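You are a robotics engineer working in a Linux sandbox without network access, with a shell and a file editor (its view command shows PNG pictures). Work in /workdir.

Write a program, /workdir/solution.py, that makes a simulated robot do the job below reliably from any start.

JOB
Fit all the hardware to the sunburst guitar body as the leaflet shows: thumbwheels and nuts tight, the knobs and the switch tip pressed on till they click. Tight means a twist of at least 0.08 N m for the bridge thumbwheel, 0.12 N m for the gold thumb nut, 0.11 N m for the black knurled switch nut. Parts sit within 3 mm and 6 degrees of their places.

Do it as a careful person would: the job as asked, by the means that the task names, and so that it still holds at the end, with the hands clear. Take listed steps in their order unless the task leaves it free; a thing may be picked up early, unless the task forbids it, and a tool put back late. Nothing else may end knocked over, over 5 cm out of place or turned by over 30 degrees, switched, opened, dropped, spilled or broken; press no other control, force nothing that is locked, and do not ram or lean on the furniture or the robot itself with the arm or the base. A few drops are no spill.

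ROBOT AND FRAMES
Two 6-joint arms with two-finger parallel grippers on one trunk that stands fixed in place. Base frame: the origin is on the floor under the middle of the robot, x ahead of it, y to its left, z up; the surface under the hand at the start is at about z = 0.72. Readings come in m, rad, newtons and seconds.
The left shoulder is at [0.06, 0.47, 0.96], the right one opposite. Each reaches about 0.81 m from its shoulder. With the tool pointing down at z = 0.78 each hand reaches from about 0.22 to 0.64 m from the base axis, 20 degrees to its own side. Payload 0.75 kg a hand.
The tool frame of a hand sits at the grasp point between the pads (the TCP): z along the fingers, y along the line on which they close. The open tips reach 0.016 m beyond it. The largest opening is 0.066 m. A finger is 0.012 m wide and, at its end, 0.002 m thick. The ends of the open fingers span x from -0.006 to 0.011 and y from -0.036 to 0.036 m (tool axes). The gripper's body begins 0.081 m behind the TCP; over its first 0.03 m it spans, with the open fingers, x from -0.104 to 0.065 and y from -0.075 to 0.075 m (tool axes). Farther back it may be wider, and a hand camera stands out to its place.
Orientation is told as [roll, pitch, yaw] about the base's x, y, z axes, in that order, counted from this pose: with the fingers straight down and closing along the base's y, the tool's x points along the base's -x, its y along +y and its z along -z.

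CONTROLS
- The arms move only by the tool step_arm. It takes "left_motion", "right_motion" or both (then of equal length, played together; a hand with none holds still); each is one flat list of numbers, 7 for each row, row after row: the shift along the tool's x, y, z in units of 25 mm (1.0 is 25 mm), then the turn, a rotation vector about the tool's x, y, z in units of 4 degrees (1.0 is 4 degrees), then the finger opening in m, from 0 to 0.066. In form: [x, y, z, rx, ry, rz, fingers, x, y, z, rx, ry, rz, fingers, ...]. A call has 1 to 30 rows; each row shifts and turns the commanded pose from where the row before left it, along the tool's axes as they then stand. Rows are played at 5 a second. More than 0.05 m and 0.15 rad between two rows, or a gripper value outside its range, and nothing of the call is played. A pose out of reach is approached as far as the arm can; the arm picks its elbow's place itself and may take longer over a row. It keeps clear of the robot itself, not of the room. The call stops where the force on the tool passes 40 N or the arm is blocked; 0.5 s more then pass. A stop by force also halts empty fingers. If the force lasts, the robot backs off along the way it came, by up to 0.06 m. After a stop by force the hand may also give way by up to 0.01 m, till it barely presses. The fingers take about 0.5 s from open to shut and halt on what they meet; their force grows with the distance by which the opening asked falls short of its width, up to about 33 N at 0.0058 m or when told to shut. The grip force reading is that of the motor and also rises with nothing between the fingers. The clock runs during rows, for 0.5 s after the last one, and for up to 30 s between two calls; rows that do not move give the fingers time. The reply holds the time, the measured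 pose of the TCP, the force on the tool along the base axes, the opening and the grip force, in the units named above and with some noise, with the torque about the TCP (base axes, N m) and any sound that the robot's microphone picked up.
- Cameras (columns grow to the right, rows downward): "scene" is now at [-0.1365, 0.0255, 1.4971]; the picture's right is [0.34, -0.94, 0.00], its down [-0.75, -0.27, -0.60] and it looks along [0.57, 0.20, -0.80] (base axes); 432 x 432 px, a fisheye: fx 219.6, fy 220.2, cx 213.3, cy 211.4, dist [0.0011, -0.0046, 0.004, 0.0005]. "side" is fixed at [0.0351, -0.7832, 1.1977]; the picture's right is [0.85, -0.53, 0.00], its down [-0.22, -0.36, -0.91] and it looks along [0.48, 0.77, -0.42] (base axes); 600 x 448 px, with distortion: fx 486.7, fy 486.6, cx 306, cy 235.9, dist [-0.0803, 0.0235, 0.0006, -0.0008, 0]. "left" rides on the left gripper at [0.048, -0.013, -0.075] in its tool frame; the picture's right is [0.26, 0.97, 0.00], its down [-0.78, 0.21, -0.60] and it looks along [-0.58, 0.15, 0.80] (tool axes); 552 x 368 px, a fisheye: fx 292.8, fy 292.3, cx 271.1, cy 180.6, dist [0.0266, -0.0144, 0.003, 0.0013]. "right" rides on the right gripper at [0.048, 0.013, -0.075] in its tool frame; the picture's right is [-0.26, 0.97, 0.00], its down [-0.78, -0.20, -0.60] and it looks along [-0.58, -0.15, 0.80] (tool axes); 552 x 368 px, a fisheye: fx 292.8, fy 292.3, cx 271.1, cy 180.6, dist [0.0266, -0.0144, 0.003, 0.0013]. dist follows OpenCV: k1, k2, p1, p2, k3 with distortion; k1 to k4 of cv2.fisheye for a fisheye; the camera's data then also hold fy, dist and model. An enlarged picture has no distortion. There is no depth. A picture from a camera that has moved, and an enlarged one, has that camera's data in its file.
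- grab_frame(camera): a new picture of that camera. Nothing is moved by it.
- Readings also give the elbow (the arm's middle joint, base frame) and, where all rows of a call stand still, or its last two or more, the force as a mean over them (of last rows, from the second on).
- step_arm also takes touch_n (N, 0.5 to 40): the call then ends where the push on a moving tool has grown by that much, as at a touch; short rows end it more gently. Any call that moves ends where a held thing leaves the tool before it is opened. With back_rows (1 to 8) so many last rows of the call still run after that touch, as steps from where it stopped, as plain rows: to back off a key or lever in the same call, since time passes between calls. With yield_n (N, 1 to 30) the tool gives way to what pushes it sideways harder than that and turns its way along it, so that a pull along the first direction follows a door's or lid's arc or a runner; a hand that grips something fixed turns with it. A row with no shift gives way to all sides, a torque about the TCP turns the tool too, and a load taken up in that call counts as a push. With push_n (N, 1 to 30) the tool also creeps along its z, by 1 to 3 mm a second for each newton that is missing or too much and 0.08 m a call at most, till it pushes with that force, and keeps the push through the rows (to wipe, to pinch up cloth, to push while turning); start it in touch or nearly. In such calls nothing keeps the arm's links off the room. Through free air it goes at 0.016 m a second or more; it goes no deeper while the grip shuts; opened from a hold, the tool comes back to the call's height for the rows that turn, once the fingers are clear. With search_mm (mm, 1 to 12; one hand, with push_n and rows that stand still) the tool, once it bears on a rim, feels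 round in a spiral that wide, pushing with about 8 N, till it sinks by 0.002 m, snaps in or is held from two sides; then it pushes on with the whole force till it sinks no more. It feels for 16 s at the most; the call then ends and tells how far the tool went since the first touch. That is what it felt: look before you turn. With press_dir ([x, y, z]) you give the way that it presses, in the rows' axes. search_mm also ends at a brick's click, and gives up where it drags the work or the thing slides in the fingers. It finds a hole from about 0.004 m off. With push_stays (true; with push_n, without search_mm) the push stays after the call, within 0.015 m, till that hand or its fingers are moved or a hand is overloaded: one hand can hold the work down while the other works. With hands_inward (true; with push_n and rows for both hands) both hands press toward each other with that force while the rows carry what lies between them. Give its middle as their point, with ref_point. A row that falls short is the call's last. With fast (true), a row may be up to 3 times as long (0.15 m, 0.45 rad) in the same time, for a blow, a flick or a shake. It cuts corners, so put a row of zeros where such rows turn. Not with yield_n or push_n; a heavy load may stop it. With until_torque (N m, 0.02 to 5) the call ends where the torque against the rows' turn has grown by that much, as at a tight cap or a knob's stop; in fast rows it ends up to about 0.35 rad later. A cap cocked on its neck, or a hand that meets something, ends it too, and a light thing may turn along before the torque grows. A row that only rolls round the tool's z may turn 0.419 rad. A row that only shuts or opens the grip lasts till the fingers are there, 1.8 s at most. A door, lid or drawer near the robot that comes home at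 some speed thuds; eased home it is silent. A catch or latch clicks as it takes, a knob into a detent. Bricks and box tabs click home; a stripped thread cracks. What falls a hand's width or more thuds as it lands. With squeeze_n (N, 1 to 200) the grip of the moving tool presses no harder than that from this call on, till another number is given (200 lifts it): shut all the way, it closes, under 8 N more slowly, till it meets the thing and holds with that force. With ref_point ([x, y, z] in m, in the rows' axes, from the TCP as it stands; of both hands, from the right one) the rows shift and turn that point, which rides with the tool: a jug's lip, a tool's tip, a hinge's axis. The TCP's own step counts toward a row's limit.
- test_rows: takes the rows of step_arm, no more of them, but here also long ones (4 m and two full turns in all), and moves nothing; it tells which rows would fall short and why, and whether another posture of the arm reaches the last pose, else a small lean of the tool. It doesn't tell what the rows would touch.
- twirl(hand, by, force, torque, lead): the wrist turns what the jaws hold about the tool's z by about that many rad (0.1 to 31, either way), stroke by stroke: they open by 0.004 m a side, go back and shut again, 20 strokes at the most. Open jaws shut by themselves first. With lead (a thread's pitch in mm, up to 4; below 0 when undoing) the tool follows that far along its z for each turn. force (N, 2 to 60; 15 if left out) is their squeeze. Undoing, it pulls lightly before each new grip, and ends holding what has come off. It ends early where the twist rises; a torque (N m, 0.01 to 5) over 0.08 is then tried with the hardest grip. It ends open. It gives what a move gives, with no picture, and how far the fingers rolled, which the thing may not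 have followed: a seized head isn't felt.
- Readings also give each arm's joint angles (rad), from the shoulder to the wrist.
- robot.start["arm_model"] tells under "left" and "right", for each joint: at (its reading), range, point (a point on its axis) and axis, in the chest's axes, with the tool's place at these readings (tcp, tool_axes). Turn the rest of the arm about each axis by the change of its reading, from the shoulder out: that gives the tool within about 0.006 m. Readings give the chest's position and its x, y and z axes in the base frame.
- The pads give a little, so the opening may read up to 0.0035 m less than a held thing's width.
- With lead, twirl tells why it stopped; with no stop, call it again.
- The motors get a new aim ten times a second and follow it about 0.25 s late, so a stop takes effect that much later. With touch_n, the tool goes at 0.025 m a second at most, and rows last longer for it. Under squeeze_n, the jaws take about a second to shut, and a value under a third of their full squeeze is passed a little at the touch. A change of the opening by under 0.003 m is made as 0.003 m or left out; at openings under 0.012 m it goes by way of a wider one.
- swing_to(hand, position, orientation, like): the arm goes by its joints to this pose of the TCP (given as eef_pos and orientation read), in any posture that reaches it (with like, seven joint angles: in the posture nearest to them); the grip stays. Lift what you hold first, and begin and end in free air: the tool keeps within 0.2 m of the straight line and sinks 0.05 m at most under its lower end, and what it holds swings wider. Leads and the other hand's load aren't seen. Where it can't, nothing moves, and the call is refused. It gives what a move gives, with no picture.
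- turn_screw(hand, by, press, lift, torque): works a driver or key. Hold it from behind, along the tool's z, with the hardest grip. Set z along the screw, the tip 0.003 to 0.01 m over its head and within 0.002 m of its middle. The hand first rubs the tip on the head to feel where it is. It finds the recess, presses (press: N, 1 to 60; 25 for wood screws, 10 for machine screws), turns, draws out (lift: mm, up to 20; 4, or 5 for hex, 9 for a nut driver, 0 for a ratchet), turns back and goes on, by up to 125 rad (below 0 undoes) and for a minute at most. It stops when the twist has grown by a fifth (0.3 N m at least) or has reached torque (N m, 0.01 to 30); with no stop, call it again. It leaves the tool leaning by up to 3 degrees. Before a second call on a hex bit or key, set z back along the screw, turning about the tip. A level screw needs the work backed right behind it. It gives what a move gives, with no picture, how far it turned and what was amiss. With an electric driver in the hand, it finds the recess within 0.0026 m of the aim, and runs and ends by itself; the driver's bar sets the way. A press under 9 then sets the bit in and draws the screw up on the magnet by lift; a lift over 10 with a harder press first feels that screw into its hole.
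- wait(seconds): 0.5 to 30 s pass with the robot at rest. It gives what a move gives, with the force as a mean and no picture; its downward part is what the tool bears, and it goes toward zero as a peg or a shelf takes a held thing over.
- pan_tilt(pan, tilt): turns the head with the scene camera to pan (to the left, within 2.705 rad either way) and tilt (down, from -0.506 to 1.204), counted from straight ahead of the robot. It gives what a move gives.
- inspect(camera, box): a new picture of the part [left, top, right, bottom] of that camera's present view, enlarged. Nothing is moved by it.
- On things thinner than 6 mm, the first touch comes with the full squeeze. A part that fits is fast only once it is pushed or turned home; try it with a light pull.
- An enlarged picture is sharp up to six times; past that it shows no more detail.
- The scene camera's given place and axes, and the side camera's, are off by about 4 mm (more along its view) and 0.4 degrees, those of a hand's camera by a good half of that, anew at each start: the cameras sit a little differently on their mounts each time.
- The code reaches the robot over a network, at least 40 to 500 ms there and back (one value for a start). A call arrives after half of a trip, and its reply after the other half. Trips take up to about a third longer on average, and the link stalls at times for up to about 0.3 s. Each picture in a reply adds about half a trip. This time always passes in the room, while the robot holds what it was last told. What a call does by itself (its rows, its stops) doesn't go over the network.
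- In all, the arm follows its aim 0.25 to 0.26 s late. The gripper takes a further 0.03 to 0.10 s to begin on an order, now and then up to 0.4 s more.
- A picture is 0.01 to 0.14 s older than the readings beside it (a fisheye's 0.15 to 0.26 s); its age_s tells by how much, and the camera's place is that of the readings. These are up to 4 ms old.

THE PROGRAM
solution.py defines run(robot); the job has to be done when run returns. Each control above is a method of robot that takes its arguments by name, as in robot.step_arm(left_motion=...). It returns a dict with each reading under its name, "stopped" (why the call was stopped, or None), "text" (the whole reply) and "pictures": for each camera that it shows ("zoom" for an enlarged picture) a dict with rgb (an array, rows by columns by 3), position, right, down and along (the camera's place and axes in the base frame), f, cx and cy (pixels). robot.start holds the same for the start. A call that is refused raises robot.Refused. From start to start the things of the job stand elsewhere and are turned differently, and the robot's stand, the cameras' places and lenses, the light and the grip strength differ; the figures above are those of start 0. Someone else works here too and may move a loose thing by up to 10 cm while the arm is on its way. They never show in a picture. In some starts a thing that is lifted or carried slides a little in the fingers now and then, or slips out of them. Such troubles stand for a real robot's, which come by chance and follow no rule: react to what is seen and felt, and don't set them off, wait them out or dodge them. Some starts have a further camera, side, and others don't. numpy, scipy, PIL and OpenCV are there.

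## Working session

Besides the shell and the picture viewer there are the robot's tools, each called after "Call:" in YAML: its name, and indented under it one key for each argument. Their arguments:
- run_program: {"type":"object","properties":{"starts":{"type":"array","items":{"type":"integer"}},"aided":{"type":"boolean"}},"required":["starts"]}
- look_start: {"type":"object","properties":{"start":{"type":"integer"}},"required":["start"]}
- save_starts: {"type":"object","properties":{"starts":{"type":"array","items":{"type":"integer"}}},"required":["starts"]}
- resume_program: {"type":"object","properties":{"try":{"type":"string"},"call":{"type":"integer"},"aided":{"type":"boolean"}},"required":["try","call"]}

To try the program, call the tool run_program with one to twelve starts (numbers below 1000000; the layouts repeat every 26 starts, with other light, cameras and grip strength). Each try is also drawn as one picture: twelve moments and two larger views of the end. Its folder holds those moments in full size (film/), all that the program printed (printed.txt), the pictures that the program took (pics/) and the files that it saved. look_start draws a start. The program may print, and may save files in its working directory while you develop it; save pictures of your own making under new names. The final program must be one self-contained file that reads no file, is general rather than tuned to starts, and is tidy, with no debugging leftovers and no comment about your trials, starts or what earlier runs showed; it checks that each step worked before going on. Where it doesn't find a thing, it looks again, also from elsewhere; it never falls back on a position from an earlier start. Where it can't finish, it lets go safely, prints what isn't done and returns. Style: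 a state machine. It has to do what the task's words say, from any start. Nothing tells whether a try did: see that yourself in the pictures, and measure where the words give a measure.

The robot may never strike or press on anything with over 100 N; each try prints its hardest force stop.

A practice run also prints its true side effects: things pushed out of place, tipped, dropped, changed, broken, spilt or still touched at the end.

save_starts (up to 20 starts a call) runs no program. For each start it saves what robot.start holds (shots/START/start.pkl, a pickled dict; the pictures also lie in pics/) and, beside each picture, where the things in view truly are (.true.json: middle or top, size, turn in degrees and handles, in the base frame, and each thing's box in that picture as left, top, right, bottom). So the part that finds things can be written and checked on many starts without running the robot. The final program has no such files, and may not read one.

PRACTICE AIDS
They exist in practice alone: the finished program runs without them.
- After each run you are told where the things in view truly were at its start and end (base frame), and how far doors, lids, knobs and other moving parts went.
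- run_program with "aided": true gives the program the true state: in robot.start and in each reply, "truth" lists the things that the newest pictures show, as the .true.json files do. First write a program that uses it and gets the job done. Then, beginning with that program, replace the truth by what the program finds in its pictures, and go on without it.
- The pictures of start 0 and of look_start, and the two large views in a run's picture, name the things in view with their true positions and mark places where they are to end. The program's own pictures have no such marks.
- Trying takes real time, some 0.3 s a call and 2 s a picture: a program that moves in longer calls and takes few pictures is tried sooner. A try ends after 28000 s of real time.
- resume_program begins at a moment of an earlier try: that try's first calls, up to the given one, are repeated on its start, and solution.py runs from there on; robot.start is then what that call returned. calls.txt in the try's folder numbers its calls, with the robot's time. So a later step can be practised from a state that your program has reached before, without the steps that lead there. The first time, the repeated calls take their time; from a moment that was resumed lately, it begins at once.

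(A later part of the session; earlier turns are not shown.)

```bash
cd /workdir && wc -l src/*.py && cat src/g_arm.py
```

```text
    16 src/a_head.py
   134 src/b_geometry.py
   194 src/c_shape.py
   297 src/d_models.py
   266 src/e_vision.py
   268 src/f_world.py
   192 src/g_arm.py
   236 src/h_find.py
    71 src/i_survey.py
   281 src/j_plan.py
   305 src/k_handle.py
   348 src/l_job.py
    86 src/y_debug.py
  2694 total


# ---------------------------------------------------------------- arms

SIDES = ("left", "right")
DOWN = np.diag([-1.0, 1.0, -1.0])
OPEN = 0.066
JOINT_STIFFNESS = np.array([43, 265, 227, 10.4, 37, 10.4])


def tool_reading(reply, side):
    roll, pitch, yaw = reply[side + "_orientation"]
    return pose(rot_z(yaw) @ rot_y(pitch) @ rot((roll, 0, 0)) @ DOWN, reply[side + "_eef_pos"])


def hand_pose(point, bearing, tilt=0.0):
    """The tool at a point, its camera looking along a bearing, its fingers leaning that way by tilt."""
    return pose(rot_z(bearing) @ rot_y(-tilt) @ DOWN, point)


class Arm:
    """One arm. Each joint trails its command by a bias, which is learnt, and by up to its friction band."""

    def __init__(self, robot, world, side):
        self.robot, self.world, self.side, self.chain = robot, world, side, world.chain[side]
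        self.joints = self.command = self.chain.inverse(tool_reading(robot.start, side))
        self.bias, self.bias_doubt, self.adrift = np.zeros(6), 9.0, False
        self.opening, self.load, self.clicked = OPEN, None, False
        self.note(robot.start)

    def note(self, reply):
        joints = self.chain.inverse(tool_reading(reply, self.side))
        self.world.moved(self.side, joints - self.joints)
        self.bias_doubt += 6 * min(0.5, abs(joints - self.joints).max())
        self.joints = self.world.joints[self.side] = joints
        self.gap = reply[self.side + "_finger_gap"]
        self.listen(reply)
        self.force = np.array(reply[self.side + "_contact_force"])  #D
        self.moment = np.array(reply[self.side + "_moment"])  #D

    def listen(self, reply):
        """A push fit snaps as it goes home, and pops as it comes off."""
        for line in reply["text"].splitlines():
            if line.startswith("heard"):
                self.clicked = "pop" not in line and (self.clicked or "snap" in line or "click" in line)

    def tool(self):
        return self.world.tool(self.side, self.joints)

    def joints_for(self, T):
        return self.chain.inverse(T) - self.world.offsets(self.side)

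    def bearing(self, point):
        return math.atan2(point[1] - self.chain.shoulder[1], point[0] - self.chain.shoulder[0])

    def pushing(self, T, force):
        """The joint angles to aim at so that fingertips that are held fast at a pose push straight down."""
        joints, height = self.joints_for(T), lambda q: carry(self.chain.forward(q), np.array([3, 0, 14]) * MM)[2]
        levers = np.array([height(joints + step) - height(joints) for step in np.eye(6) * 1e-4]) / 1e-4
        return joints - force * levers / JOINT_STIFFNESS

    def row(self, a, b):
        """The shift and the turn, in the units of a row, from one command to the next."""
        step = inv(self.chain.forward(a)) @ self.chain.forward(b)
        return np.r_[step[:3, 3] / 0.025, rotvec(step) / (4 * DEG)]

    def commands(self, path, longest):
        """Commands that lead the joints through a path, each joint pressed to the edge of its friction band."""
        commands, joints = [self.command], self.joints
        lag = self.command - self.bias - joints
        for goal in path:
            reach, change = math.hypot(*self.chain.wrist(self.chain.forward(goal))[:2]), goal - joints
            band = np.array([2.2, 30 * reach, 6.4, 2.8, 3.7, 2.6]) * 1e-3
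            lag, joints = np.clip(lag + band * change * abs(change) / 0.6e-3 ** 2, -band, band), goal
            ahead = goal + self.bias + lag
            length = np.linalg.norm(self.row(commands[-1], ahead).reshape(2, 3), axis=1).max()
            commands += list(np.linspace(commands[-1], ahead, 2 + int(length / longest))[1:])
        return commands[1:]

    def send(self, commands, **options):
        """Runs one call through some commands; gives the reason why it was stopped, if it was."""
        rows = [round(float(value), 5) for a, b in zip([self.command] + commands, commands)
                for value in (*self.row(a, b), self.opening)]
        try:
            reply = self.robot.step_arm(**{self.side + "_motion": rows}, **options)
        except self.robot.Refused as refusal:
            raise Mishap(str(refusal)) from refusal
        self.note(reply)
        self.reply = reply  #D
        self.command = self.joints if reply["stopped"] else commands[-1]
        self.bias_doubt += 2 * bool(reply["stopped"])
        return reply["stopped"]

    def press(self, force):
        """Pushes straight down for some seconds, giving way sideways. That leaves the command adrift."""
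        down = [float(value) for value in -self.chain.forward(self.joints)[2, :3]]
        stopped = self.send([self.command] * 25, push_n=force, yield_n=1, press_dir=down)
        note_play(self, self.reply, [], True, {"push": force})  #D
        self.command, self.adrift = self.joints + (0 if stopped else self.bias), True
        if stopped and not self.clicked:
            raise Mishap(stopped)

    def play(self, path, opening=None, rest=0, touching=False, **options):
        """Runs a path of joint angles; tells whether it was ended by the torque that the options name.

        Unless the hand ends touching something, what it misses the path's end by tells the bias or the command.
        """
        self.opening = self.opening if opening is None else min(opening, OPEN)
        commands = self.commands(path, 5.7 if options.get("fast") else 1.95)
        commands += [commands[-1] if commands else self.command] * rest
        for first in range(0, len(commands), 30):
            stopped = self.send(commands[first:first + 30], **options)
            note_play(self, self.reply, path, touching, options)  #D
            if stopped and "until_torque" in options and "torque" in stopped:
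                return True
            if stopped:
                raise Mishap(stopped)
        if self.adrift and not touching:
            self.command, self.adrift = self.command + self.joints - path[-1], False
        elif not touching:
            gain = (self.bias_doubt + 0.1) / (self.bias_doubt + 1.1)
            self.bias, self.bias_doubt = self.bias + gain * (path[-1] - self.joints), gain
        if self.load and not self.holds():
            raise Mishap("the part has left the fingers")
        return False

    def holds(self):
        return self.load and self.gap > self.load - 4.5 * MM

    def close_on(self, width, least=None):
        """Shuts the fingers, and checks that they hold something of about that width."""
        self.play([], 0.0, rest=2, touching=True)
        if not (least or width) - 4.5 * MM < self.gap < width + 2.5 * MM:
            raise Mishap("the fingers closed on %.0f mm, not on %.0f mm" % (self.gap / MM, width / MM))
        self.load, self.bias_doubt = least or width, self.bias_doubt + 0.5

    def let_go(self, opening):
        self.load = None
        self.play([], opening, rest=1, touching=True)

    @staticmethod
    def shares(a, b, pace):
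        """How far along a move each row gets; the last rows are shorter."""
        d = apart(a, b)
        count = max(np.linalg.norm(d[:3]) / pace, np.linalg.norm(d[3:]) / min(0.11, 4 * pace), 1)
        steps = np.ones(math.ceil(count))
        if count > 1.5:
            steps = np.r_[0.5, steps[1:], 0.5, 0.2]
        return np.cumsum(steps) / steps.sum()

    def line(self, goal, pace=0.03, start=None):
        """Joint angles along a straight move of the true tool."""
        start = self.tool() if start is None else start
        return [self.joints_for(between(start, goal, share)) for share in self.shares(start, goal, pace)]

    def sweep(self, goal, start=None):
        """Joint angles along a move by the joints that neither sinks nor swings out far ahead."""
        start = self.tool() if start is None else start
        a, b = self.chain.inverse(start), self.chain.inverse(goal)
        fine = [self.chain.forward(a + (b - a) * share) for share in np.linspace(0, 1, 9)]
        steps = np.array([apart(p, q) for p, q in zip(fine, fine[1:])])
        count = 8 * max(np.linalg.norm(steps[:, :3], axis=1).max() / 0.034, np.linalg.norm(steps[:, 3:], axis=1).max() / 0.115)
        path = []
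        for share in self.shares(shift(), shift(count * 0.03), 0.03):
            T = self.chain.forward(a + (b - a) * share)
            T[2, 3] = max(T[2, 3], start[2, 3] + share * (goal[2, 3] - start[2, 3]))
            T[0, 3] = np.clip(T[0, 3], min(start[0, 3], goal[0, 3]), max(start[0, 3], goal[0, 3], 0.5))
            path.append(self.joints_for(T))
        return path

    def go(self, goal, pace=0.03, **options):
        return self.play(self.line(goal, pace), **options)

    def settle(self, goal, slack, pace=0.008):
        """Goes to a pose until the readings lie within a slack of it, which is narrower for the height."""
        for attempt in range(10):
            before = self.tool()
            if self.misses(goal) < slack * (1 + 0.15 * attempt):
                break
            self.go(goal, pace, rest=1)
            if attempt and self.misses(goal) > 5 * MM and np.linalg.norm(apart(before, self.tool())[:3]) < 1.2 * MM:
                raise Mishap("the hand is held up")

    def misses(self, goal):
        return np.linalg.norm(apart(goal, self.tool())[:5] * (1, 1, 1.4, 0.03, 0.03))

    def picture(self, box=None):
        reply = self.robot.grab_frame(camera=self.side) if box is None else self.robot.inspect(camera=self.side, box=box)
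        self.listen(reply)
        view = self.world.view(next(iter(reply["pictures"].values())), self.side, self.gap)
        keep_picture(view, self.world)  #D
        return view
```

```bash
cd /workdir && cat src/k_handle.py
```

```text
# ---------------------------------------------------------------- handling

CLEARANCE = 0.042
HELD = (spread(0.08, 0.15), spread(np.array([1.5, 0.4, 1.5]), np.array([1.5, 5, 1.5])),
        spread(np.array([4, 0.6, 4]), np.array([3, 14, 3])))
SEATED = (spread(0.1, 0.1), spread(np.array([0.7, 0.7, 3]), 2), spread(4, 8))


def travel(arm, goal, opening=None):
    """Goes to a pose by way of a height at which the hand and its load clear everything."""
    world, here = arm.world, arm.tool()
    way = apart(here, goal)
    if np.linalg.norm(way[:2]) > 0.02 or np.linalg.norm(way[3:]) > 0.25:
        points = np.vstack([finger_points(60), HAND_CORNERS] + [
            carry(part.local, part.kind.corners) for part in world.parts if part.parent == arm.side])
        up, over = (raised(T, max(0.0, world.body()[2, 3] + CLEARANCE - carry(T, points)[:, 2].min())) for T in (here, goal))
        path = arm.line(up) if up[2, 3] > here[2, 3] + 2 * MM else []
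        arm.play(path + arm.sweep(raised(over, 8 * MM), up), opening)
    arm.go(goal, 0.02, opening=opening, rest=1)


def rise(arm):
    arm.go(raised(arm.tool(), HOVER), 0.012, rest=1)


def look(arm, points=None, jumps=()):
    """Takes a picture, enlarged round the points if there are any, and updates the world from it."""
    world = arm.world
    box = None if points is None else zoom_box(world, arm.side, arm.tool() @ world.lens(arm.side), points, 110, 1.25)
    return world.take_in(arm.picture(box), jumps)


def around(world, part, *points):
    """The corners of a part, and some room round further points."""
    return np.vstack([carry(world.pose_of(part), part.kind.corners)] + [ball(point, 0.02) for point in points])


def vantage(arm, point, distance, bearing):
    """A pose from which a hand's camera sees a point between the fingers: steeply, and about along a bearing."""
    lens = arm.world.mount[arm.side][:3, 3]
    back = shift(*-(lens + distance * unit(np.array([-0.36, -lens[1] / 0.091, 1]))))
    turns, tilts = np.mgrid[-180:180:15, -17:44:12].reshape(2, -1)
    poses = np.array([hand_pose(point, bearing + turn * DEG, tilt * DEG) for turn, tilt in zip(turns, tilts)]) @ back
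    costs = 0.3 * posture_costs(arm, poses) + ((tilts + 17) / 20) ** 2 + (turns / 70) ** 2
    room = Room(arm.world, point)
    return next((poses[i] for i in np.argsort(costs) if costs[i] + room.cost(arm, poses[i], OPEN) < BLOCKED), None)


def take_tile(arm, T, point):
    """Goes to a pose and takes an enlarged picture round a point, to search for parts in."""
    world = arm.world
    travel(arm, T, OPEN)
    look(arm)
    view = arm.picture(zoom_box(world, arm.side, arm.tool() @ world.lens(arm.side), [point], 240))
    trace("TAG", view.number, "tile", point * 1e3)  #D
    world.take_in(view)
    return Tile(world, view)


def aligned(kind, T, like):
    """The pose T of a part, spun about its axis as near to another pose as its symmetry allows."""
    turn = heading(inv(T) @ like)
    return T @ pose(rot_z(turn if kind.round else math.pi * round(turn / math.pi)))


def see_lying(arm, part, least):
    """Looks closely at a loose part; tells whether a match of at least some quality lies about where it did."""
    world, T = arm.world, arm.world.pose_of(part)
    level = abs(part.kind.leans - lean(T)).min() < 5 * DEG
    jumps = [at_rest(T, sideways, turn) + spread(0.3, 0.2 if level else 3) for sideways, turn in ((0.1, 0.1), (3, 5), (9, 18))]
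    seen = look(arm, around(world, part, carry(T, part.kind.middle)), jumps)
    trace("LYING", part.kind.name, part.parent, seen, part.quality, apart(T, world.pose_of(part)) * 1e3)  #D
    return seen and part.quality > least


def see_held(arm, part, *points):
    if not look(arm, around(arm.world, part, *points), HELD):
        raise Mishap("the part is not seen in the fingers")
    note_status(arm.world, part)  #D


def close_in(arm, part, goal):
    """Lowers the open fingers round a part, to the pose that goal() gives, looking on the way."""
    for height, slack in ((9, 2.0), (0, 1.4), (0, 1.4), (0, 1.4)):
        arm.settle(raised(goal(), height * MM), slack * MM)
        look(arm, around(arm.world, part), SEATED[:2])
        trace("grasp miss", apart(goal(), arm.tool())[:3] * 1e3)  #D
        if arm.misses(goal()) < 1.8 * MM:
            return
    if arm.misses(goal()) > 3 * MM:
        raise Mishap("the fingers do not get round the part")


def take_hold(arm, part, grasp, skew):
    """Shuts the fingers on a part, which squares it to their faces, and follows it in the hand from then on."""
    world, kind, tool = arm.world, part.kind, pose(rot_z(skew)) @ grasp.tool
    if kind.height < 3 * MM:
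        arm.go(raised(arm.tool(), -2.5 * MM), 0.0015, rest=1, touching=True)
    miss = apart(np.eye(4), inv(arm.tool()) @ aligned(kind, world.pose_of(part), arm.tool() @ inv(tool)) @ tool)
    arm.close_on(skewed_width(kind, skew) if skew else grasp.width, min(grasp.width, kind.grip_width))
    skews = np.linspace(0, skew, 12)
    tool = pose(rot_z(np.interp(arm.gap + MM, skewed_width(kind, skews), skews))) @ grasp.tool
    part.parent, part.local = arm.side, nudge(miss * (1, 0, 1, 0, 1, 0)) @ inv(tool)
    world.track(part, spread(np.array([0.8, 0.5, 0.8]), np.array([1.5, 2.5, 8 if skew else 1.5])))


def set_down(arm, part, parent, hold):
    """Sets a held part down in the pose of a hold, and lets go."""
    world = arm.world

    def goal(height):
        T = world.frame(parent) @ hold.pose @ inv(part.local)
        tips = carry(T, finger_points(round(hold.gap / MM)))
        return raised(T, max(height, (world.support(tips) - tips[:, 2]).max()))

    travel(arm, goal(HOVER))
    look(arm)
    arm.go(goal(7 * MM), 0.01, rest=1)
    look(arm, None, HELD)
    arm.go(goal(0.0), 0.004, rest=1, touching=True)
    part.parent, part.local, world.tracked = parent, hold.pose, None
    arm.let_go(hold.gap)
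    rise(arm)


def wiggle(arm, start, radius, depth):
    """Joint angles that circle ever wider round a pose of the tool, come back to the middle and sink."""
    shares = np.linspace(0, 1, 12)[1:]
    radii = radius * np.minimum(1, 0.35 + 1.7 * shares)
    circle = [shift(r * math.cos(14.3 * s), r * math.sin(14.3 * s), -MM * s) for r, s in zip(radii, shares)]
    return [arm.joints_for(T @ start) for T in circle + [shift(z=-z) for z in np.linspace(MM, depth, 3)]]


def tap(arm, step, goal, attempt):
    """Lowers a held part a little way onto its seat; goal(z) is the tool's pose for the part at a height."""
    arm.go(goal(step.entry + 2.5 * MM), 0.003, rest=1)
    if step.shallow:
        arm.go(goal(step.release - MM), 0.0015, rest=1, touching=True)
    elif step.snug:
        shove = [arm.pushing(goal(step.entry - 0.5 * i * MM), 1.5 * i) for i in (1, 2, 3)]
        arm.play(arm.line(goal(step.entry), 0.0015) + shove, rest=2, touching=True)
    elif attempt % 2:
        touch = goal(step.entry - 1.5 * MM)
        arm.play(arm.line(touch, 0.0015) + wiggle(arm, touch, 1.6 * MM, 2.5 * MM), rest=1, touching=True)
    else:
        arm.go(goal(step.entry - (3 + 0.1 * attempt) * MM), 0.0015, rest=1, touching=True)


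def insert(arm, part, step, turn):
    """Feeds a held part onto its seat, by taps that are each checked, and slides it down as far as it goes freely.

    A snug part would topple if it were let go there, so it is pressed home at once.
    """
    world, axis = arm.world, part.local[:3, 2]
    goal = lambda z: world.body() @ step.place(z, turn) @ inv(part.local)

    def see():
        """The part's height, and how far it is off its seat."""
        look(arm)
        see_held(arm, part, step.seat(world))
        if axis @ part.local[:3, 2] < math.cos(8 * DEG):
            raise Mishap("the part has turned in the fingers")
        T = inv(world.body()) @ world.pose_of(part)
        return T[2, 3], step.offset(T)

    def approach():
        see()
        arm.settle(goal(step.entry + 19 * MM), 2.5 * MM)
        arm.go(goal(step.entry + 6 * MM), 0.008, rest=1)
        see()

    aside = world.body()[:3, 1] * -math.copysign(step.aside, goal(0)[:3, 0] @ world.body()[:3, 1])
    travel(arm, shift(*aside) @ goal(step.entry + 20 * MM))
    approach()
    for attempt in range(12):
        aim = shift(*rot_z(2.4 * attempt)[0] * (attempt > 3) * MM)
        tap(arm, step, lambda z: aim @ goal(z), attempt)
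        z, offset = see()
        if step.takes(z, offset, attempt):
            if not step.snug:
                break
            arm.press(9)
            if not arm.clicked and step.final + MM < see()[0] < step.release - 0.5 * MM:
                press(arm, step)
        if arm.clicked:
            return
        if arm.adrift or z < step.entry - 5 * MM:
            rise(arm)
            approach()
    else:
        raise Mishap("the part does not find its seat")
    for depth in ((step.entry + step.release) / 2 - 2 * MM, step.release - 0.5 * MM, step.release - 2 * MM):
        if z > step.release + MM and not step.shallow:
            arm.go(goal(depth), 0.003, rest=1, touching=True)
            z, offset = see()
    if offset > 2.8 * MM and not arm.clicked:
        raise Mishap("the part has gone down beside its seat")


def press(arm, step):
    """Pushes a part down ever harder, until it clicks or the fingers slide past it."""
    lowest = arm.tool()[2, 3] - (step.release - step.final) - 3 * MM
    for force in (14, 18) if step.snug else (14, 18, 23, 28):
        if not arm.clicked and arm.tool()[2, 3] > lowest:
            arm.press(force)


class Thread:
    """How far a nut has been screwed down: the turns made, the last heights seen, and the signs that it is tight."""

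    def __init__(self, step):
        self.step, self.turns, self.strain, self.sightings = step, 0.0, 0.0, [(step.release, 0.0)] * 2

    def counted(self):
        return max(self.step.release - self.step.pitch * self.turns, self.step.final)

    def height(self, limit=0.7 * MM):
        """The height by the count of turns, corrected within a limit by what was seen."""
        return max(self.counted() + np.clip(np.median(self.sightings, 0)[1], -limit, limit), self.step.final)

    def spun_to(self, z):
        """Takes note of a nut that has spun far down by itself."""
        if z < self.counted() - 3 * MM:
            self.turns = (self.step.release - z - MM) / self.step.pitch

    def sighted(self, z):
        self.sightings = self.sightings[-2:] + [(z, z - self.counted())]

    def stroked(self, angle, end):
        """Counts a stroke that ended "stiff", "free", or with the nut "lost" from the fingers.

        Past the end of the thread, the fingers slip round a tight nut or work their way off it.
        """
        self.turns += angle / (2 * math.pi)
        if end == "stiff":
            self.strain += 1 if self.turns > self.step.turns - 1 else 0.3
        elif self.turns > self.step.turns + 0.2:
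            self.strain += 0.5 if end == "lost" else 0.2 * (self.strain >= 1)

    def caught(self):
        return self.strain >= 1 or np.median(self.sightings, 0)[0] < self.step.release - 0.7 * MM

    def tight(self):
        return self.strain >= 3 or self.caught() and self.turns > 2 * self.step.turns + 3

    def idles(self):
        return not self.caught() and self.turns > self.step.turns + 2


def arc(arm, step, tool, bearings, heights, pace=8 * DEG):
    """Joint angles that take a grasp round a seat's axis, between two bearings and two heights."""
    rows = max(1, math.ceil(abs(bearings[1] - bearings[0]) / pace))
    return [arm.joints_for(arm.world.body() @ step.place(z, bearing) @ tool)
            for bearing, z in np.linspace(*np.array([bearings, heights]).T, rows + 1)[1:]]


def stroke(arm, thread, tool, bearings):
    """Turns the gripped nut from one bearing to the other, or until it goes stiff; gives the bearing reached."""
    step, middle, end = thread.step, sum(bearings) / 2, "lost"
    z = thread.height() - (0.3 if thread.caught() else 1.5) * MM
    lower = max(z + step.pitch * (bearings[1] - bearings[0]) / (2 * math.pi), step.final - MM)
    try:
        stiff = arm.play(arc(arm, step, tool, bearings, (z, lower)), touching=True, until_torque=step.twist)
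        end = "stiff" if stiff else "free"
    finally:
        reached = middle + wrap(heading(inv(arm.world.body()) @ arm.tool() @ inv(tool)) - middle)
        thread.stroked(bearings[0] - reached, end)
        trace("STROKE", (bearings[0] - reached) / DEG, "of", (bearings[0] - bearings[1]) / DEG, end, "turns %.2f" % thread.turns, "strain", thread.strain, "z %.2f" % (thread.height() / MM), "seen", np.array(thread.sightings)[:, 0] / MM)  #D
    return reached


def see_seated(arm, part, step, jumps):
    """Looks at the body, then closely at a part on its seat; tells whether the part is seen."""
    look(arm)
    arm.world.track(part, spread(np.array([0.12, 0.12, 1.5]), 0.7))
    return look(arm, around(arm.world, part, step.seat(arm.world)), jumps)


def screw_down(arm, part, thread, hold):
    """Turns a gripped nut, by strokes that get shorter toward the end, until it is tight or proves to idle."""
    world, step, tool, (first, last) = arm.world, thread.step, hold.grasp.tool, hold.bearings
    upright, start, looked = bool(tool[2, 2] < -0.98), first, (thread.turns, first)

    def span():
        free = max((step.turns - 0.4 - thread.turns) * 360, 100 if upright else 55)
        return min(first - last, (40 if thread.strain >= 1 else free) * DEG)

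    while True:
        reached = stroke(arm, thread, tool, (start, start - span()))
        arm.let_go(hold.gap)
        if thread.tight() or thread.idles():
            return
        start = (first + last + span()) / 2
        back = arc(arm, step, tool, (reached, start), (thread.height(),) * 2, (18 if upright else 8) * DEG)
        arm.play(back, rest=1, fast=upright)
        if thread.turns > looked[0] + 0.33 or abs(start - looked[1]) > 20 * DEG:
            part.local, looked = step.place(thread.height(math.inf)), (thread.turns, start)
            world.loosen("body", (0.3 * MM, 0.3 * MM, 0.1 * DEG))
            if see_seated(arm, part, step, SEATED[:1]) and part.quality > 0.45:
                thread.sighted(part.local[2, 3])
            trace("NUT", (part.local[:3, 3] - (*step.at, 0)) * 1e3, "q", part.quality)  #D
        arm.settle(world.body() @ step.place(thread.height(), start) @ tool, 1.6 * MM, 0.003)
        arm.close_on(hold.grasp.width)
```

```bash
cd /workdir && cat src/l_job.py; cat src/y_debug.py; cat dev/go.sh; cat dev/hooks.py
```

```text
# ---------------------------------------------------------------- the job

class Step:
    """One part to fit. Its underside meets the seat at entry, slides to release, and is home at final (mm)."""

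    def __init__(self, name, at, entry, release, final=None, pitch=0.0, twist=0.0, aside=0.0):
        self.kind, self.at, self.aside = KINDS[name], np.array(at) * MM, aside * MM
        self.pitch, self.twist = pitch * MM, twist
        self.entry, self.release, self.final = entry * MM, release * MM, (release if final is None else final) * MM
        self.clicks, self.snug, self.shallow = name.endswith(("knob", "tip")), name.endswith("tip"), entry - release < 2
        self.turns = (self.release - self.final) / self.pitch if pitch else 0

    def place(self, z, turn=0.0):
        return pose(rot_z(turn), (*self.at, z))

    def offset(self, T):
        return np.linalg.norm(T[:2, 3] - self.at)

    def seat(self, world):
        return carry(world.body(), np.r_[self.at, max(self.final, 0)])

    def takes(self, z, offset, attempt):
        """Whether a tap that left the part at this height and offset has got it onto its seat."""
        if self.snug:
            return self.release - 3 * MM < z < self.entry - 0.3 * MM and offset < 1.7 * MM
        if self.shallow:
            return z < self.entry + MM and offset < 0.8 * MM + 0.05 * attempt * MM + np.clip(self.entry - z, 0, MM)
        return offset < 2 * MM and self.entry - z > 0.8 * MM + 1.2 * max(0, offset - 0.8 * MM)

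    def seats(self, T):
        """Whether a part that was let go is on its seat: home or, if it has to be fastened, ready for that."""
        top = self.entry + (1.5 if self.shallow else -1.3) * MM if self.pitch or self.clicks else self.final + 2.5 * MM
        if self.kind.round:
            return T[2, 3] < top and self.offset(T) < 0.6 * self.kind.half[0] and lean(T) < 10 * DEG
        return T[2, 3] < top and self.offset(T) < 2.8 * MM and max(lean(T), abs(wrap(heading(T), math.pi))) < 5 * DEG


STEPS = (*(Step("thumbwheel", at, 21.1, 4.2, 1.8, pitch=0.75, twist=0.11) for at in POSTS),
         Step("tailpiece", (0, STUDS[0][1]), 22.1, 3.0, aside=28),
         Step("bridge", (0, POSTS[0][1]), 21.1, 8.0, aside=28),
         *(Step("thumb nut", at, 22.1, 21.3, 15.0, pitch=1.0, twist=0.13) for at in STUDS),
         *(Step(name, cavity[:2], 0, -CAVITY_DEPTH)
           for name, cavity in zip(("black pickup", "copper coil", "cream pickup"), CAVITIES)),
         *(Step("pickup ring", cavity[:2], 12.7, 0) for cavity in (CAVITIES[0], CAVITIES[2])),
         Step("coil cover", (0, 0), 12.4, 0),
         *(Step(name, at, 13.2, 4.9, 2.4) for name, at in zip(("amber knob",) * 2 + ("black knob",) * 2, POTS)),
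         Step("jack", JACK_HOLE, 0, -18),
         Step("washer", SWITCH, 9.1, 4.5, 0),
         Step("switch nut", SWITCH, 9.1, 7.4, 1.6, pitch=1.0, twist=0.12),
         Step("switch tip", SWITCH, 23.1, 20.5, 13.9))

State = enum.Enum("State", "SURVEY NEXT PLAN SEARCH PICK CARRY INSERT PRESS RELEASE CHECK REGRIP SCREW RECOVER GIVE_UP DONE")


class Job:
    """The state machine. Each state is the method of its name, which gives the state that follows."""

    TRIES = 20

    def __init__(self, robot):
        self.world = World(robot.start)
        self.arms = [Arm(robot, self.world, side) for side in SIDES]
        self.head, self.arm, self.steps = Head(robot, self.world), self.arms[0], list(STEPS)
        self.step = self.part = self.route = self.hold = self.thread = self.last_seen = None
        self.tries, self.doubts, self.felt = 0, 0, False
        self.steps = dev_steps(self.steps)  #D

    def run(self):
        state = State.SURVEY
        while state is not State.DONE:
            self.tries += state in (State.PICK, State.SEARCH, State.REGRIP, State.RECOVER)
            if self.tries > self.TRIES + (3 * self.thread.turns if self.thread else 0):
                state = State.GIVE_UP
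            note_state(self, state)  #D
            try:
                state = getattr(self, state.name.lower())()
            except (Mishap, ValueError, IndexError, cv2.error) as mishap:
                print("%s: %s" % (self.step.kind.name if self.step else "survey", mishap))
                note_mishap(self, state, mishap)  #D
                if state in (State.PICK, State.INSERT, State.REGRIP):
                    self.world.snags.append(self.arm.tool())
                state = State.DONE if state is State.GIVE_UP else State.RECOVER

    def use(self, arm):
        """Makes an arm the working one, after parking the other."""
        if arm is not self.arm:
            travel(self.arm, park_pose(self.arm))
        self.arm = arm
        return arm

    def tiles(self, spots, distance):
        """Pictures round points, each taken by the nearer arm and turned by an angle from its bearing."""
        tiles = []
        for point, turn in spots:
            for arm in sorted(self.arms, key=lambda arm: np.linalg.norm(arm.chain.shoulder - point)):
                T = vantage(arm, point, distance, arm.bearing(point) + turn * DEG)
                if T is not None:
                    tiles.append(take_tile(self.use(arm), T, point))
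                    break
        return tiles

    def scan(self, spots, distance, kinds):
        tiles = self.tiles(spots, distance)
        if tiles:
            take_stock(self.world, tiles, kinds)
            take_stock(self.world, tiles, doubtful(self.world), thorough=True)
        note_stock(self.world)  #D

    def examine(self, kind):
        """Looks closely, from two sides, at each find of a kind that is unsure or does not stand upright."""
        world = self.world
        for _ in range(3):
            unsure = [part for part in world.loose(kind) if not part.find.examined
                      and (part.find.quality < SURE or lean(part.local) > 10 * DEG)]
            if unsure:
                point = carry(world.pose_of(unsure[0]), kind.middle)
                self.scan([(point, -70), (point, 70)], 0.22, [kind])
                for part in world.loose(kind):
                    part.find.examined |= np.linalg.norm(world.pose_of(part)[:3, 3] - point) < 0.04

    def survey(self):
        world = self.world
        for arm in self.arms:
            arm.play(arm.sweep(park_pose(arm)))
        world.take_in(self.head.turn_to(world.body()[:3, 3]))
        world.take_in(self.head.picture(carry(world.board(), np.c_[box_core(200, 250), np.zeros(4)] * MM)))
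        for arm in self.arms:
            if not calibrate(self.use(arm)):
                raise Mishap("the %s hand does not see the body" % arm.side)
        rows = ((0.12, 0.34), (0.03, 0.38), (-0.06, 0.34), (-0.15, 0.38))
        spots = [(carry(world.board(), np.array([x, side * y, 0])), 0) for side in (-1, 1) for x, y in rows]
        self.last_seen = spots[1][0]
        self.scan(spots, 0.33, list(KINDS.values()))
        return State.NEXT

    def next(self):
        if not self.steps:
            self.park()
            print("All the hardware is fitted.")
            return State.DONE
        self.step, self.part, self.thread, self.tries = self.steps.pop(0), None, None, 0
        for arm in self.arms:
            arm.clicked = False
        self.world.snags = []
        self.world.loosen("body", (0.7 * MM, 0.7 * MM, 0.25 * DEG))
        return State.PLAN

    def plan(self):
        if self.part not in self.world.parts:
            self.examine(self.step.kind)
        parts = [self.part] if self.part in self.world.parts else self.world.loose(self.step.kind)
        for self.part in sorted(parts, key=lambda part: (part.parent != "body", lean(part.local) > 10 * DEG)):
            self.route = Route(self.world, self.arms, self.part, self.step)
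            self.hold = self.route.first_hold()
            note_plan(self)  #D
            if self.hold:
                return State.PICK
        return State.SEARCH

    def search(self):
        """Looks for the part where it was last seen, then ever farther from there, then from other sides."""
        world, kind, part = self.world, self.step.kind, self.part
        if part in world.parts:
            self.last_seen = carry(world.pose_of(part), kind.middle)
            world.parts.remove(part)
        self.part = world.tracked = None
        near = np.r_[self.last_seen[:2], world.support(self.last_seen[None])]
        batches = [[(near + (0.03, 0, 0), -50), (near - (0.03, 0, 0), 50)]]
        for turn, xs, ys in ((0, (0.11, -0.02, -0.15), np.arange(-2, 3) * 0.18), (80, (0.16, 0.04, -0.08, -0.2), np.arange(-3, 4) * 0.17)):
            grid = carry(world.board(), np.array([(x, y, 0) for x in xs for y in ys]))
            grid[:, 2] = world.support(grid)
            grid = grid[np.argsort(np.linalg.norm(grid - near, axis=1))]
            batches += [[(point, turn) for point in sorted(grid[i:i + 4], key=lambda p: p[1])] for i in range(0, len(grid), 4)]
        for batch in batches:
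            self.scan(batch, 0.31, [kind])
            self.examine(kind)
            if sum(other.kind is kind for other in world.parts) == COUNTS[kind.name]:
                return State.PLAN
        if part and part.parent == "body" and self.thread and self.step.offset(part.local) < 6 * MM:
            world.parts.append(part)
            self.part, self.doubts = part, 2
            return State.REGRIP
        return State.PLAN if world.loose(kind) else State.GIVE_UP

    def pick(self):
        world, part, hold = self.world, self.part, self.hold
        arm, planned = self.use(hold.arm), lambda: world.frame(part.parent) @ hold.pose
        found = lambda: aligned(part.kind, world.pose_of(part), planned()) @ pose(rot_z(hold.skew))
        self.last_seen, self.thread, self.doubts, self.felt = found()[:3, 3], Thread(self.step), 0, False
        travel(arm, raised(planned() @ hold.grasp.tool, HOVER), hold.gap)
        look(arm)
        world.track(part, at_rest(world.pose_of(part), 2.5, 4))
        if not see_lying(arm, part, max(0.25, (0.46 if part.parent == "board" else 0.34) - 0.04 * self.tries)):
            return State.SEARCH
        moved = apart(planned(), found())
        if np.linalg.norm(moved[:3]) > 5 * MM or np.linalg.norm(moved[3:]) > 10 * DEG:
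            return State.PLAN
        close_in(arm, part, lambda: found() @ hold.grasp.tool)
        take_hold(arm, part, hold.grasp, hold.skew)
        rise(arm)
        return State.CARRY

    def carry(self):
        arm, part, planned = self.arm, self.part, self.hold.grasp
        look(arm, around(self.world, part), HELD)
        trace("HELD", arm.gap * 1e3, apart(inv(planned.tool), part.local) * 1e3, part.quality)  #D
        way = (self.route.next_stop(arm, Grasp(inv(part.local), planned.width, exact=planned.exact))
               or self.route.next_stop(arm, planned))
        if way is None:
            return State.GIVE_UP
        stop, self.hold = way
        trace("WAY", "goal" if stop.step else stop.parent, self.hold.cost, stop.to_go, self.hold.pose[:3, 3] * 1e3)  #D
        if stop is self.route.goal:
            return State.INSERT
        set_down(arm, part, stop.parent, self.hold)
        return State.PLAN

    def insert(self):
        arm, part, step = self.arm, self.part, self.step
        insert(arm, part, step, heading(self.hold.pose))
        tool = inv(part.local)
        self.world.track(part, spread(np.array([0.4, 0.4, 1.5]), 1), "body")
        if step.pitch:
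            stroke(arm, self.thread, tool, self.hold.bearings)
        return State.PRESS if step.clicks else State.RELEASE

    def press(self):
        press(self.arm, self.step)
        return State.RELEASE

    def release(self):
        step, local = self.step, self.part.local
        self.arm.let_go(self.hold.gap)
        rise(self.arm)
        if self.fastened() or not (step.pitch or step.clicks) and local[2, 3] < step.release + 2 * MM:
            local[2, 3] = step.final
        return State.CHECK

    def fastened(self):
        return self.thread.tight() if self.step.pitch else self.step.clicks and self.arm.clicked

    def check(self):
        """Looks at the part on its seat, and decides whether it is home, needs more work, or has to be taken again."""
        part, step, caught = self.part, self.step, self.thread.caught()
        if caught:
            part.local = step.place(self.thread.height(math.inf))
        seen = see_seated(self.arm, part, step, SEATED[:1] if caught else SEATED)
        if seen and part.local[2, 3] < step.final - 4 * MM and step.offset(part.local) < 8 * MM:
            seen, part.local = False, step.place(step.release, heading(part.local))
        note_check(self, seen)  #D
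        if seen and step.pitch and part.quality > 0.6 and step.offset(part.local) < MM:
            self.thread.spun_to(part.local[2, 3])
        if not self.fastened():
            if self.doubts >= (4 if seen else 2) and not caught:
                return State.SEARCH
            if seen and not caught and (step.snug or not step.seats(part.local)):
                return State.PLAN
            if step.pitch or step.clicks or not (seen or self.felt):
                return State.REGRIP
        home = step.place(step.final, heading(part.local))
        if not part.kind.round:
            home[:2, 3] = part.local[:2, 3]
        self.world.count_as_fitted(part, home)
        print("Fitted: %s" % step.kind.name)
        return State.NEXT

    def regrip(self):
        """Goes back to the part on its seat: to press on its top, or to grip and turn it or feel that it is there."""
        world, part, step = self.world, self.part, self.step
        height = lambda: self.thread.height() if step.pitch else part.local[2, 3]
        stop = Stop(world, part, "body", step.place(height()), step)
        on_top = step.clicks and not step.snug
        grasps = (pushers_of if on_top else grasps_of)(part.kind)
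        holds = [hold for arm in self.arms for hold in stop.holds(arm, grasps)]
        hold = min(holds, key=lambda hold: hold.cost + (hold.grasp.handicap + 0.5 * (hold.arm is not self.arm) if hold.arm else 0))
        if hold.arm is None:
            return State.SEARCH
        arm, self.hold = self.use(hold.arm), hold
        note_plan(self)  #D
        goal = lambda: world.body() @ step.place(height(), heading(hold.pose)) @ hold.grasp.tool
        travel(arm, raised(goal(), HOVER), hold.gap)
        see_seated(arm, part, step, SEATED[:1])
        close_in(arm, part, lambda: raised(goal(), 4 * MM * on_top))
        self.doubts += 1
        if on_top:
            arm.go(raised(goal(), -2.5 * MM), 0.002, rest=1, touching=True)
            note_picture(arm, part)  #D
            return State.PRESS
        arm.close_on(hold.grasp.width)
        self.doubts, self.felt = 0, True
        return State.SCREW if step.pitch else State.PRESS if step.clicks else State.RELEASE

    def screw(self):
        screw_down(self.arm, self.part, self.thread, self.hold)
        rise(self.arm)
        return State.CHECK if self.fastened() else State.PLAN

    def recover(self):
        """Gets clear after a mishap, and finds out where the part is."""
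        world, arm, part, step = self.world, self.arm, self.part, self.step
        if step is None:
            return State.SURVEY
        held, self.felt = part in world.parts and part.parent == arm.side, False
        world.loosen("body", (2 * MM, 2 * MM, 0.7 * DEG))
        if held and arm.holds() and not (step.clicks and arm.clicked):
            rise(arm)
            look(arm)
            if look(arm, around(world, part), HELD):
                return State.CARRY
            self.put_aside()
            return State.SEARCH
        if held:
            world.track(part, spread(3, 8), "body")
        arm.let_go(max(arm.opening, arm.gap + 8 * MM, step.kind.grip_width + 6 * MM))
        rise(arm)
        if part not in world.parts or part.parent != "body" or step.offset(part.local) > (25 if held else 6) * MM:
            return State.SEARCH
        if held:
            part.local, self.doubts = step.place(step.release, math.pi * round(heading(part.local) / math.pi)), 1
            T = vantage(arm, step.seat(world), 0.18, heading(arm.tool() @ pose(DOWN)))
            if T is not None:
                travel(arm, T, OPEN)
        return State.CHECK

    def put_aside(self):
        way = self.route.next_stop(self.arm, self.hold.grasp, True)
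        if way:
            set_down(self.arm, self.part, way[0].parent, way[1])

    def park(self):
        for arm in self.arms:
            travel(arm, park_pose(arm))

    def give_up(self):
        print("Not done: " + ", ".join(step.kind.name for step in [self.step] + self.steps if step))
        if self.part and self.part.parent == self.arm.side:
            self.put_aside()
        self.arm.let_go(max(self.arm.opening, self.arm.gap + 6 * MM))
        rise(self.arm)
        if dev_go_on(self): return State.NEXT  #D
        self.park()
        return State.DONE


def run(robot):
    Job(robot).run()
import pickle, time, os
np.set_printoptions(precision=1, suppress=True, linewidth=220)
_log = [None]
def _fmt(v):
    if isinstance(v, (float, np.floating)): return "%.3g" % v if abs(v) < 100 else "%.0f" % v
    if isinstance(v, (list, tuple)): return "(" + " ".join(_fmt(u) for u in v) + ")"
    return str(v)
def trace(*a):
    if _log[0] is None: _log[0] = open("log.txt", "a", buffering=1)
    print(*[_fmt(v) for v in a], file=_log[0])
_KNOWN = ("clock", "left_", "right_", "chest", "head pan")
def extra(reply):
    return " | ".join(l for l in reply["text"].split("\n") if l.strip() and not l.startswith(_KNOWN) and "joints allow" not in l and not l.startswith(("stops so far", "stopped")))
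_count = [0]
def keep_picture(view, world, tag=""):
    _count[0] += 1; view.number = _count[0]
    trace("picture", view.number, view.camera, float(view.focus[0]), tag)
    os.makedirs("v", exist_ok=True)
    d = {k: v for k, v in view.__dict__.items() if k not in ("smooth", "maps", "rgb")}
    d["png"] = cv2.imencode(".png", view.rgb, [cv2.IMWRITE_PNG_COMPRESSION, 1])[1]
    d["all_joints"] = dict(world.joints); d["tracked"] = world.parts.index(world.tracked) if world.tracked in world.parts else None
    parts = [{k: (v.name if k == "kind" else v) for k, v in p.__dict__.items() if k != "find"} for p in world.parts]
    pickle.dump((d, world.x, world.cov, world.mount, None, parts, tag), open("v/%04d.pkl" % view.number, "wb"))
def overlay(sights, x, scale=1):
    im = np.ascontiguousarray(sights[0].view.rgb.copy())
    im = (255 * (im / 255.) ** .75).astype(np.uint8)
    if scale != 1: im = cv2.resize(im, None, fx=scale, fy=scale, interpolation=cv2.INTER_CUBIC)
    for s in sights:
        uv = s.edges(s.place(x))[1]
        for u in (uv + .5) * scale - .5: cv2.circle(im, tuple(int(round(c * 8)) for c in u), 6, (0, 255, 0), -1, cv2.LINE_AA, 3)
    return im
def show(sights, x, tag=""):
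    if not sights: return
    im = overlay(sights, x); n = getattr(sights[0].view, "number", 0)
    cv2.putText(im, "%d %s %s" % (n, tag, " ".join("%.2f" % s.match for s in sights)), (3, 14), 0, .5, (0, 255, 255), 1)
    os.makedirs("o", exist_ok=True); cv2.imwrite("o/%04d_%s.jpg" % (n, tag.replace(" ", "_")), im[..., ::-1], [cv2.IMWRITE_JPEG_QUALITY, 88])
def note_update(world, sights, doubt, x):
    s = sights[0]; a, b = s.place(world.x), s.place(x); c = inv(a)[:3, :3]
    p = getattr(s, "pivot", a[:3, 3]); moved = carry(b @ inv(a), p) - p
    names = {id(world.body_shape): "body", id(world.board_shape): "board", id(world.fittings): "fit", id(world.hardware): "hw"}
    trace("  update", getattr(s.view, "number", 0), "doubt", doubt, " ".join("%s %.2f/%d" % (names.get(id(t.shape), "part"), t.match, t.length) for t in sights), "by", c @ moved * 1e3, rotvec(inv(a) @ b) / DEG)
def experiment():
    return int(os.getcwd().rsplit("start", 1)[1])
def note_play(arm, reply, path, touching, options):
    n = len(path)
    if time.time() - _t0 > CAP: raise TimeUp()
    trace(arm.side[0].upper(), "t", reply["clock"], "rows", n, "touch" if touching else "miss", apart(arm.world.tool(arm.side, path[-1]), arm.tool()) * 1e3 if n else "", "F", arm.force, "Mz %.2f" % arm.moment[2], "gap", arm.gap * 1e3, "grip", reply[arm.side + "_grip_force"], (reply["stopped"] or "")[:150], options or "", extra(reply))
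import traceback
GROUPS = {"A": ("thumbwheel", "bridge"), "B": ("tailpiece", "thumb nut"), "C": ("black pickup", "copper coil", "cream pickup", "pickup ring", "coil cover"),
          "D": ("amber knob", "black knob", "jack"), "E": ("washer", "switch nut", "switch tip")}
def dev_steps(steps):
    want = DEV.get(experiment())
    if want is None: return steps
    if isinstance(want, str): return [s for s in steps if any(s.kind.name in GROUPS[g] for g in want)]
    return [steps[i] for i in want]
def dev_go_on(job):
    job.tries = 0
    if job.part and job.part.parent in SIDES: job.world.parts.remove(job.part)
    return job.step is not None
_t0 = time.time()
def note_state(job, state):
    trace("STATE", state.name, job.step.kind.name if job.step else "", "tries", job.tries, "real", time.time() - _t0, "cpu", time.process_time(), "pic", _count[0])
def note_mishap(job, state, mishap):
    trace("MISHAP", state.name, mishap)
    if not isinstance(mishap, Mishap): traceback.print_exc(); trace(traceback.format_exc())
def note_status(world, part):
    T = inv(world.body()) @ world.pose_of(part); at = min((s.at for s in STEPS if s.kind is part.kind), key=lambda a: np.linalg.norm(a - T[:2, 3]))
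    trace("STATUS xyz", (T[:3, 3] - (*at, 0)) * 1e3, "axis", T[:2, 2] / DEG, "yaw", wrap(heading(T), math.pi) / DEG, "q", part.quality)
def note_stock(world):
    trace("STOCK", len(world.parts), "; ".join("%s %s %s %d q%.2f" % (p.kind.name, p.parent[:3], np.round(p.local[:3, 3] * 1e3).astype(int), lean(p.local) / DEG, p.find.quality) for p in world.loose() if p.find.quality < 0.62 or lean(p.local) > 0.1 or p.parent == "body"))
def note_plan(job):
    h = job.hold
    if not h: return trace("PLAN none", job.part.local[:3, 3] * 1e3)
    trace("PLAN", job.part.kind.name, h.arm.side, "from", job.part.parent, job.part.local[:3, 3] * 1e3, "lean", lean(job.part.local) / DEG, "cost", h.cost, getattr(job.route, "cost", 0), "tilt", math.acos(-h.grasp.tool[2, 2]) / DEG, "exact", h.grasp.exact, "skew", h.skew / DEG, "gap", h.gap * 1e3, "arc", 0 if h.bearings is None else (h.bearings[0] - h.bearings[1]) / DEG)
def note_check(job, seen):
    T = job.part.local
    trace("CHECK", job.step.kind.name, "seen", seen, "q", job.part.quality, "xyz", (T[:3, 3] - (*job.step.at, 0)) * 1e3, "axis", T[:2, 2] / DEG, "yaw", wrap(heading(T), math.pi) / DEG, "fastened", job.fastened())
DEV = {}
CAP = 1e9
class TimeUp(BaseException): pass
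def run(robot):
    try: Job(robot).run()
    except TimeUp: print("time up")
def note_picture(arm, part):
    if SHOTS: arm.picture(zoom_box(arm.world, arm.side, arm.tool() @ arm.world.lens(arm.side), around(arm.world, part), 110, 1.25))
SHOTS = False
#!/bin/bash
# go.sh 'DEV dict' [extra code file]
cd /workdir; echo "DEV = $1" > /tmp/devx.py; [ -n "$2" ] && cat $2 >> /tmp/devx.py; python3 dev/build.py /tmp/devx.py; python3 -m pyflakes solution.py 2>/dev/null | head
_carry = Job.carry
def _dev_carry(self):
    arm, name, n = self.arm, self.part.kind.name, experiment()
    if name in FLAT.get(n, []):
        FLAT[n].remove(name); see_held(arm, self.part); trace("DEV put aside"); self.put_aside(); return State.PLAN
    todo = DROP.get(n, {})
    if name in todo:
        share = todo.pop(name); world = self.world; here = arm.tool()
        goal = here.copy(); goal[:2, 3] += share * (world.body()[:2, 3] - (0.06, 0) - here[:2, 3]); goal[2, 3] = world.body()[2, 3] + 0.06
        up = here.copy(); up[2, 3] = goal[2, 3]
        arm.play(arm.line(up) + arm.line(goal, start=up)); load = arm.load
        arm.let_go(arm.gap + 6 * MM); arm.play([], 0.0, rest=2, touching=True); arm.load = load
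        trace("DEV dropped at", (inv(world.board()) @ world.pose_of(self.part))[:3, 3] * 1e3); raise Mishap("dev drop")
    return _carry(self)
Job.carry = _dev_carry
```

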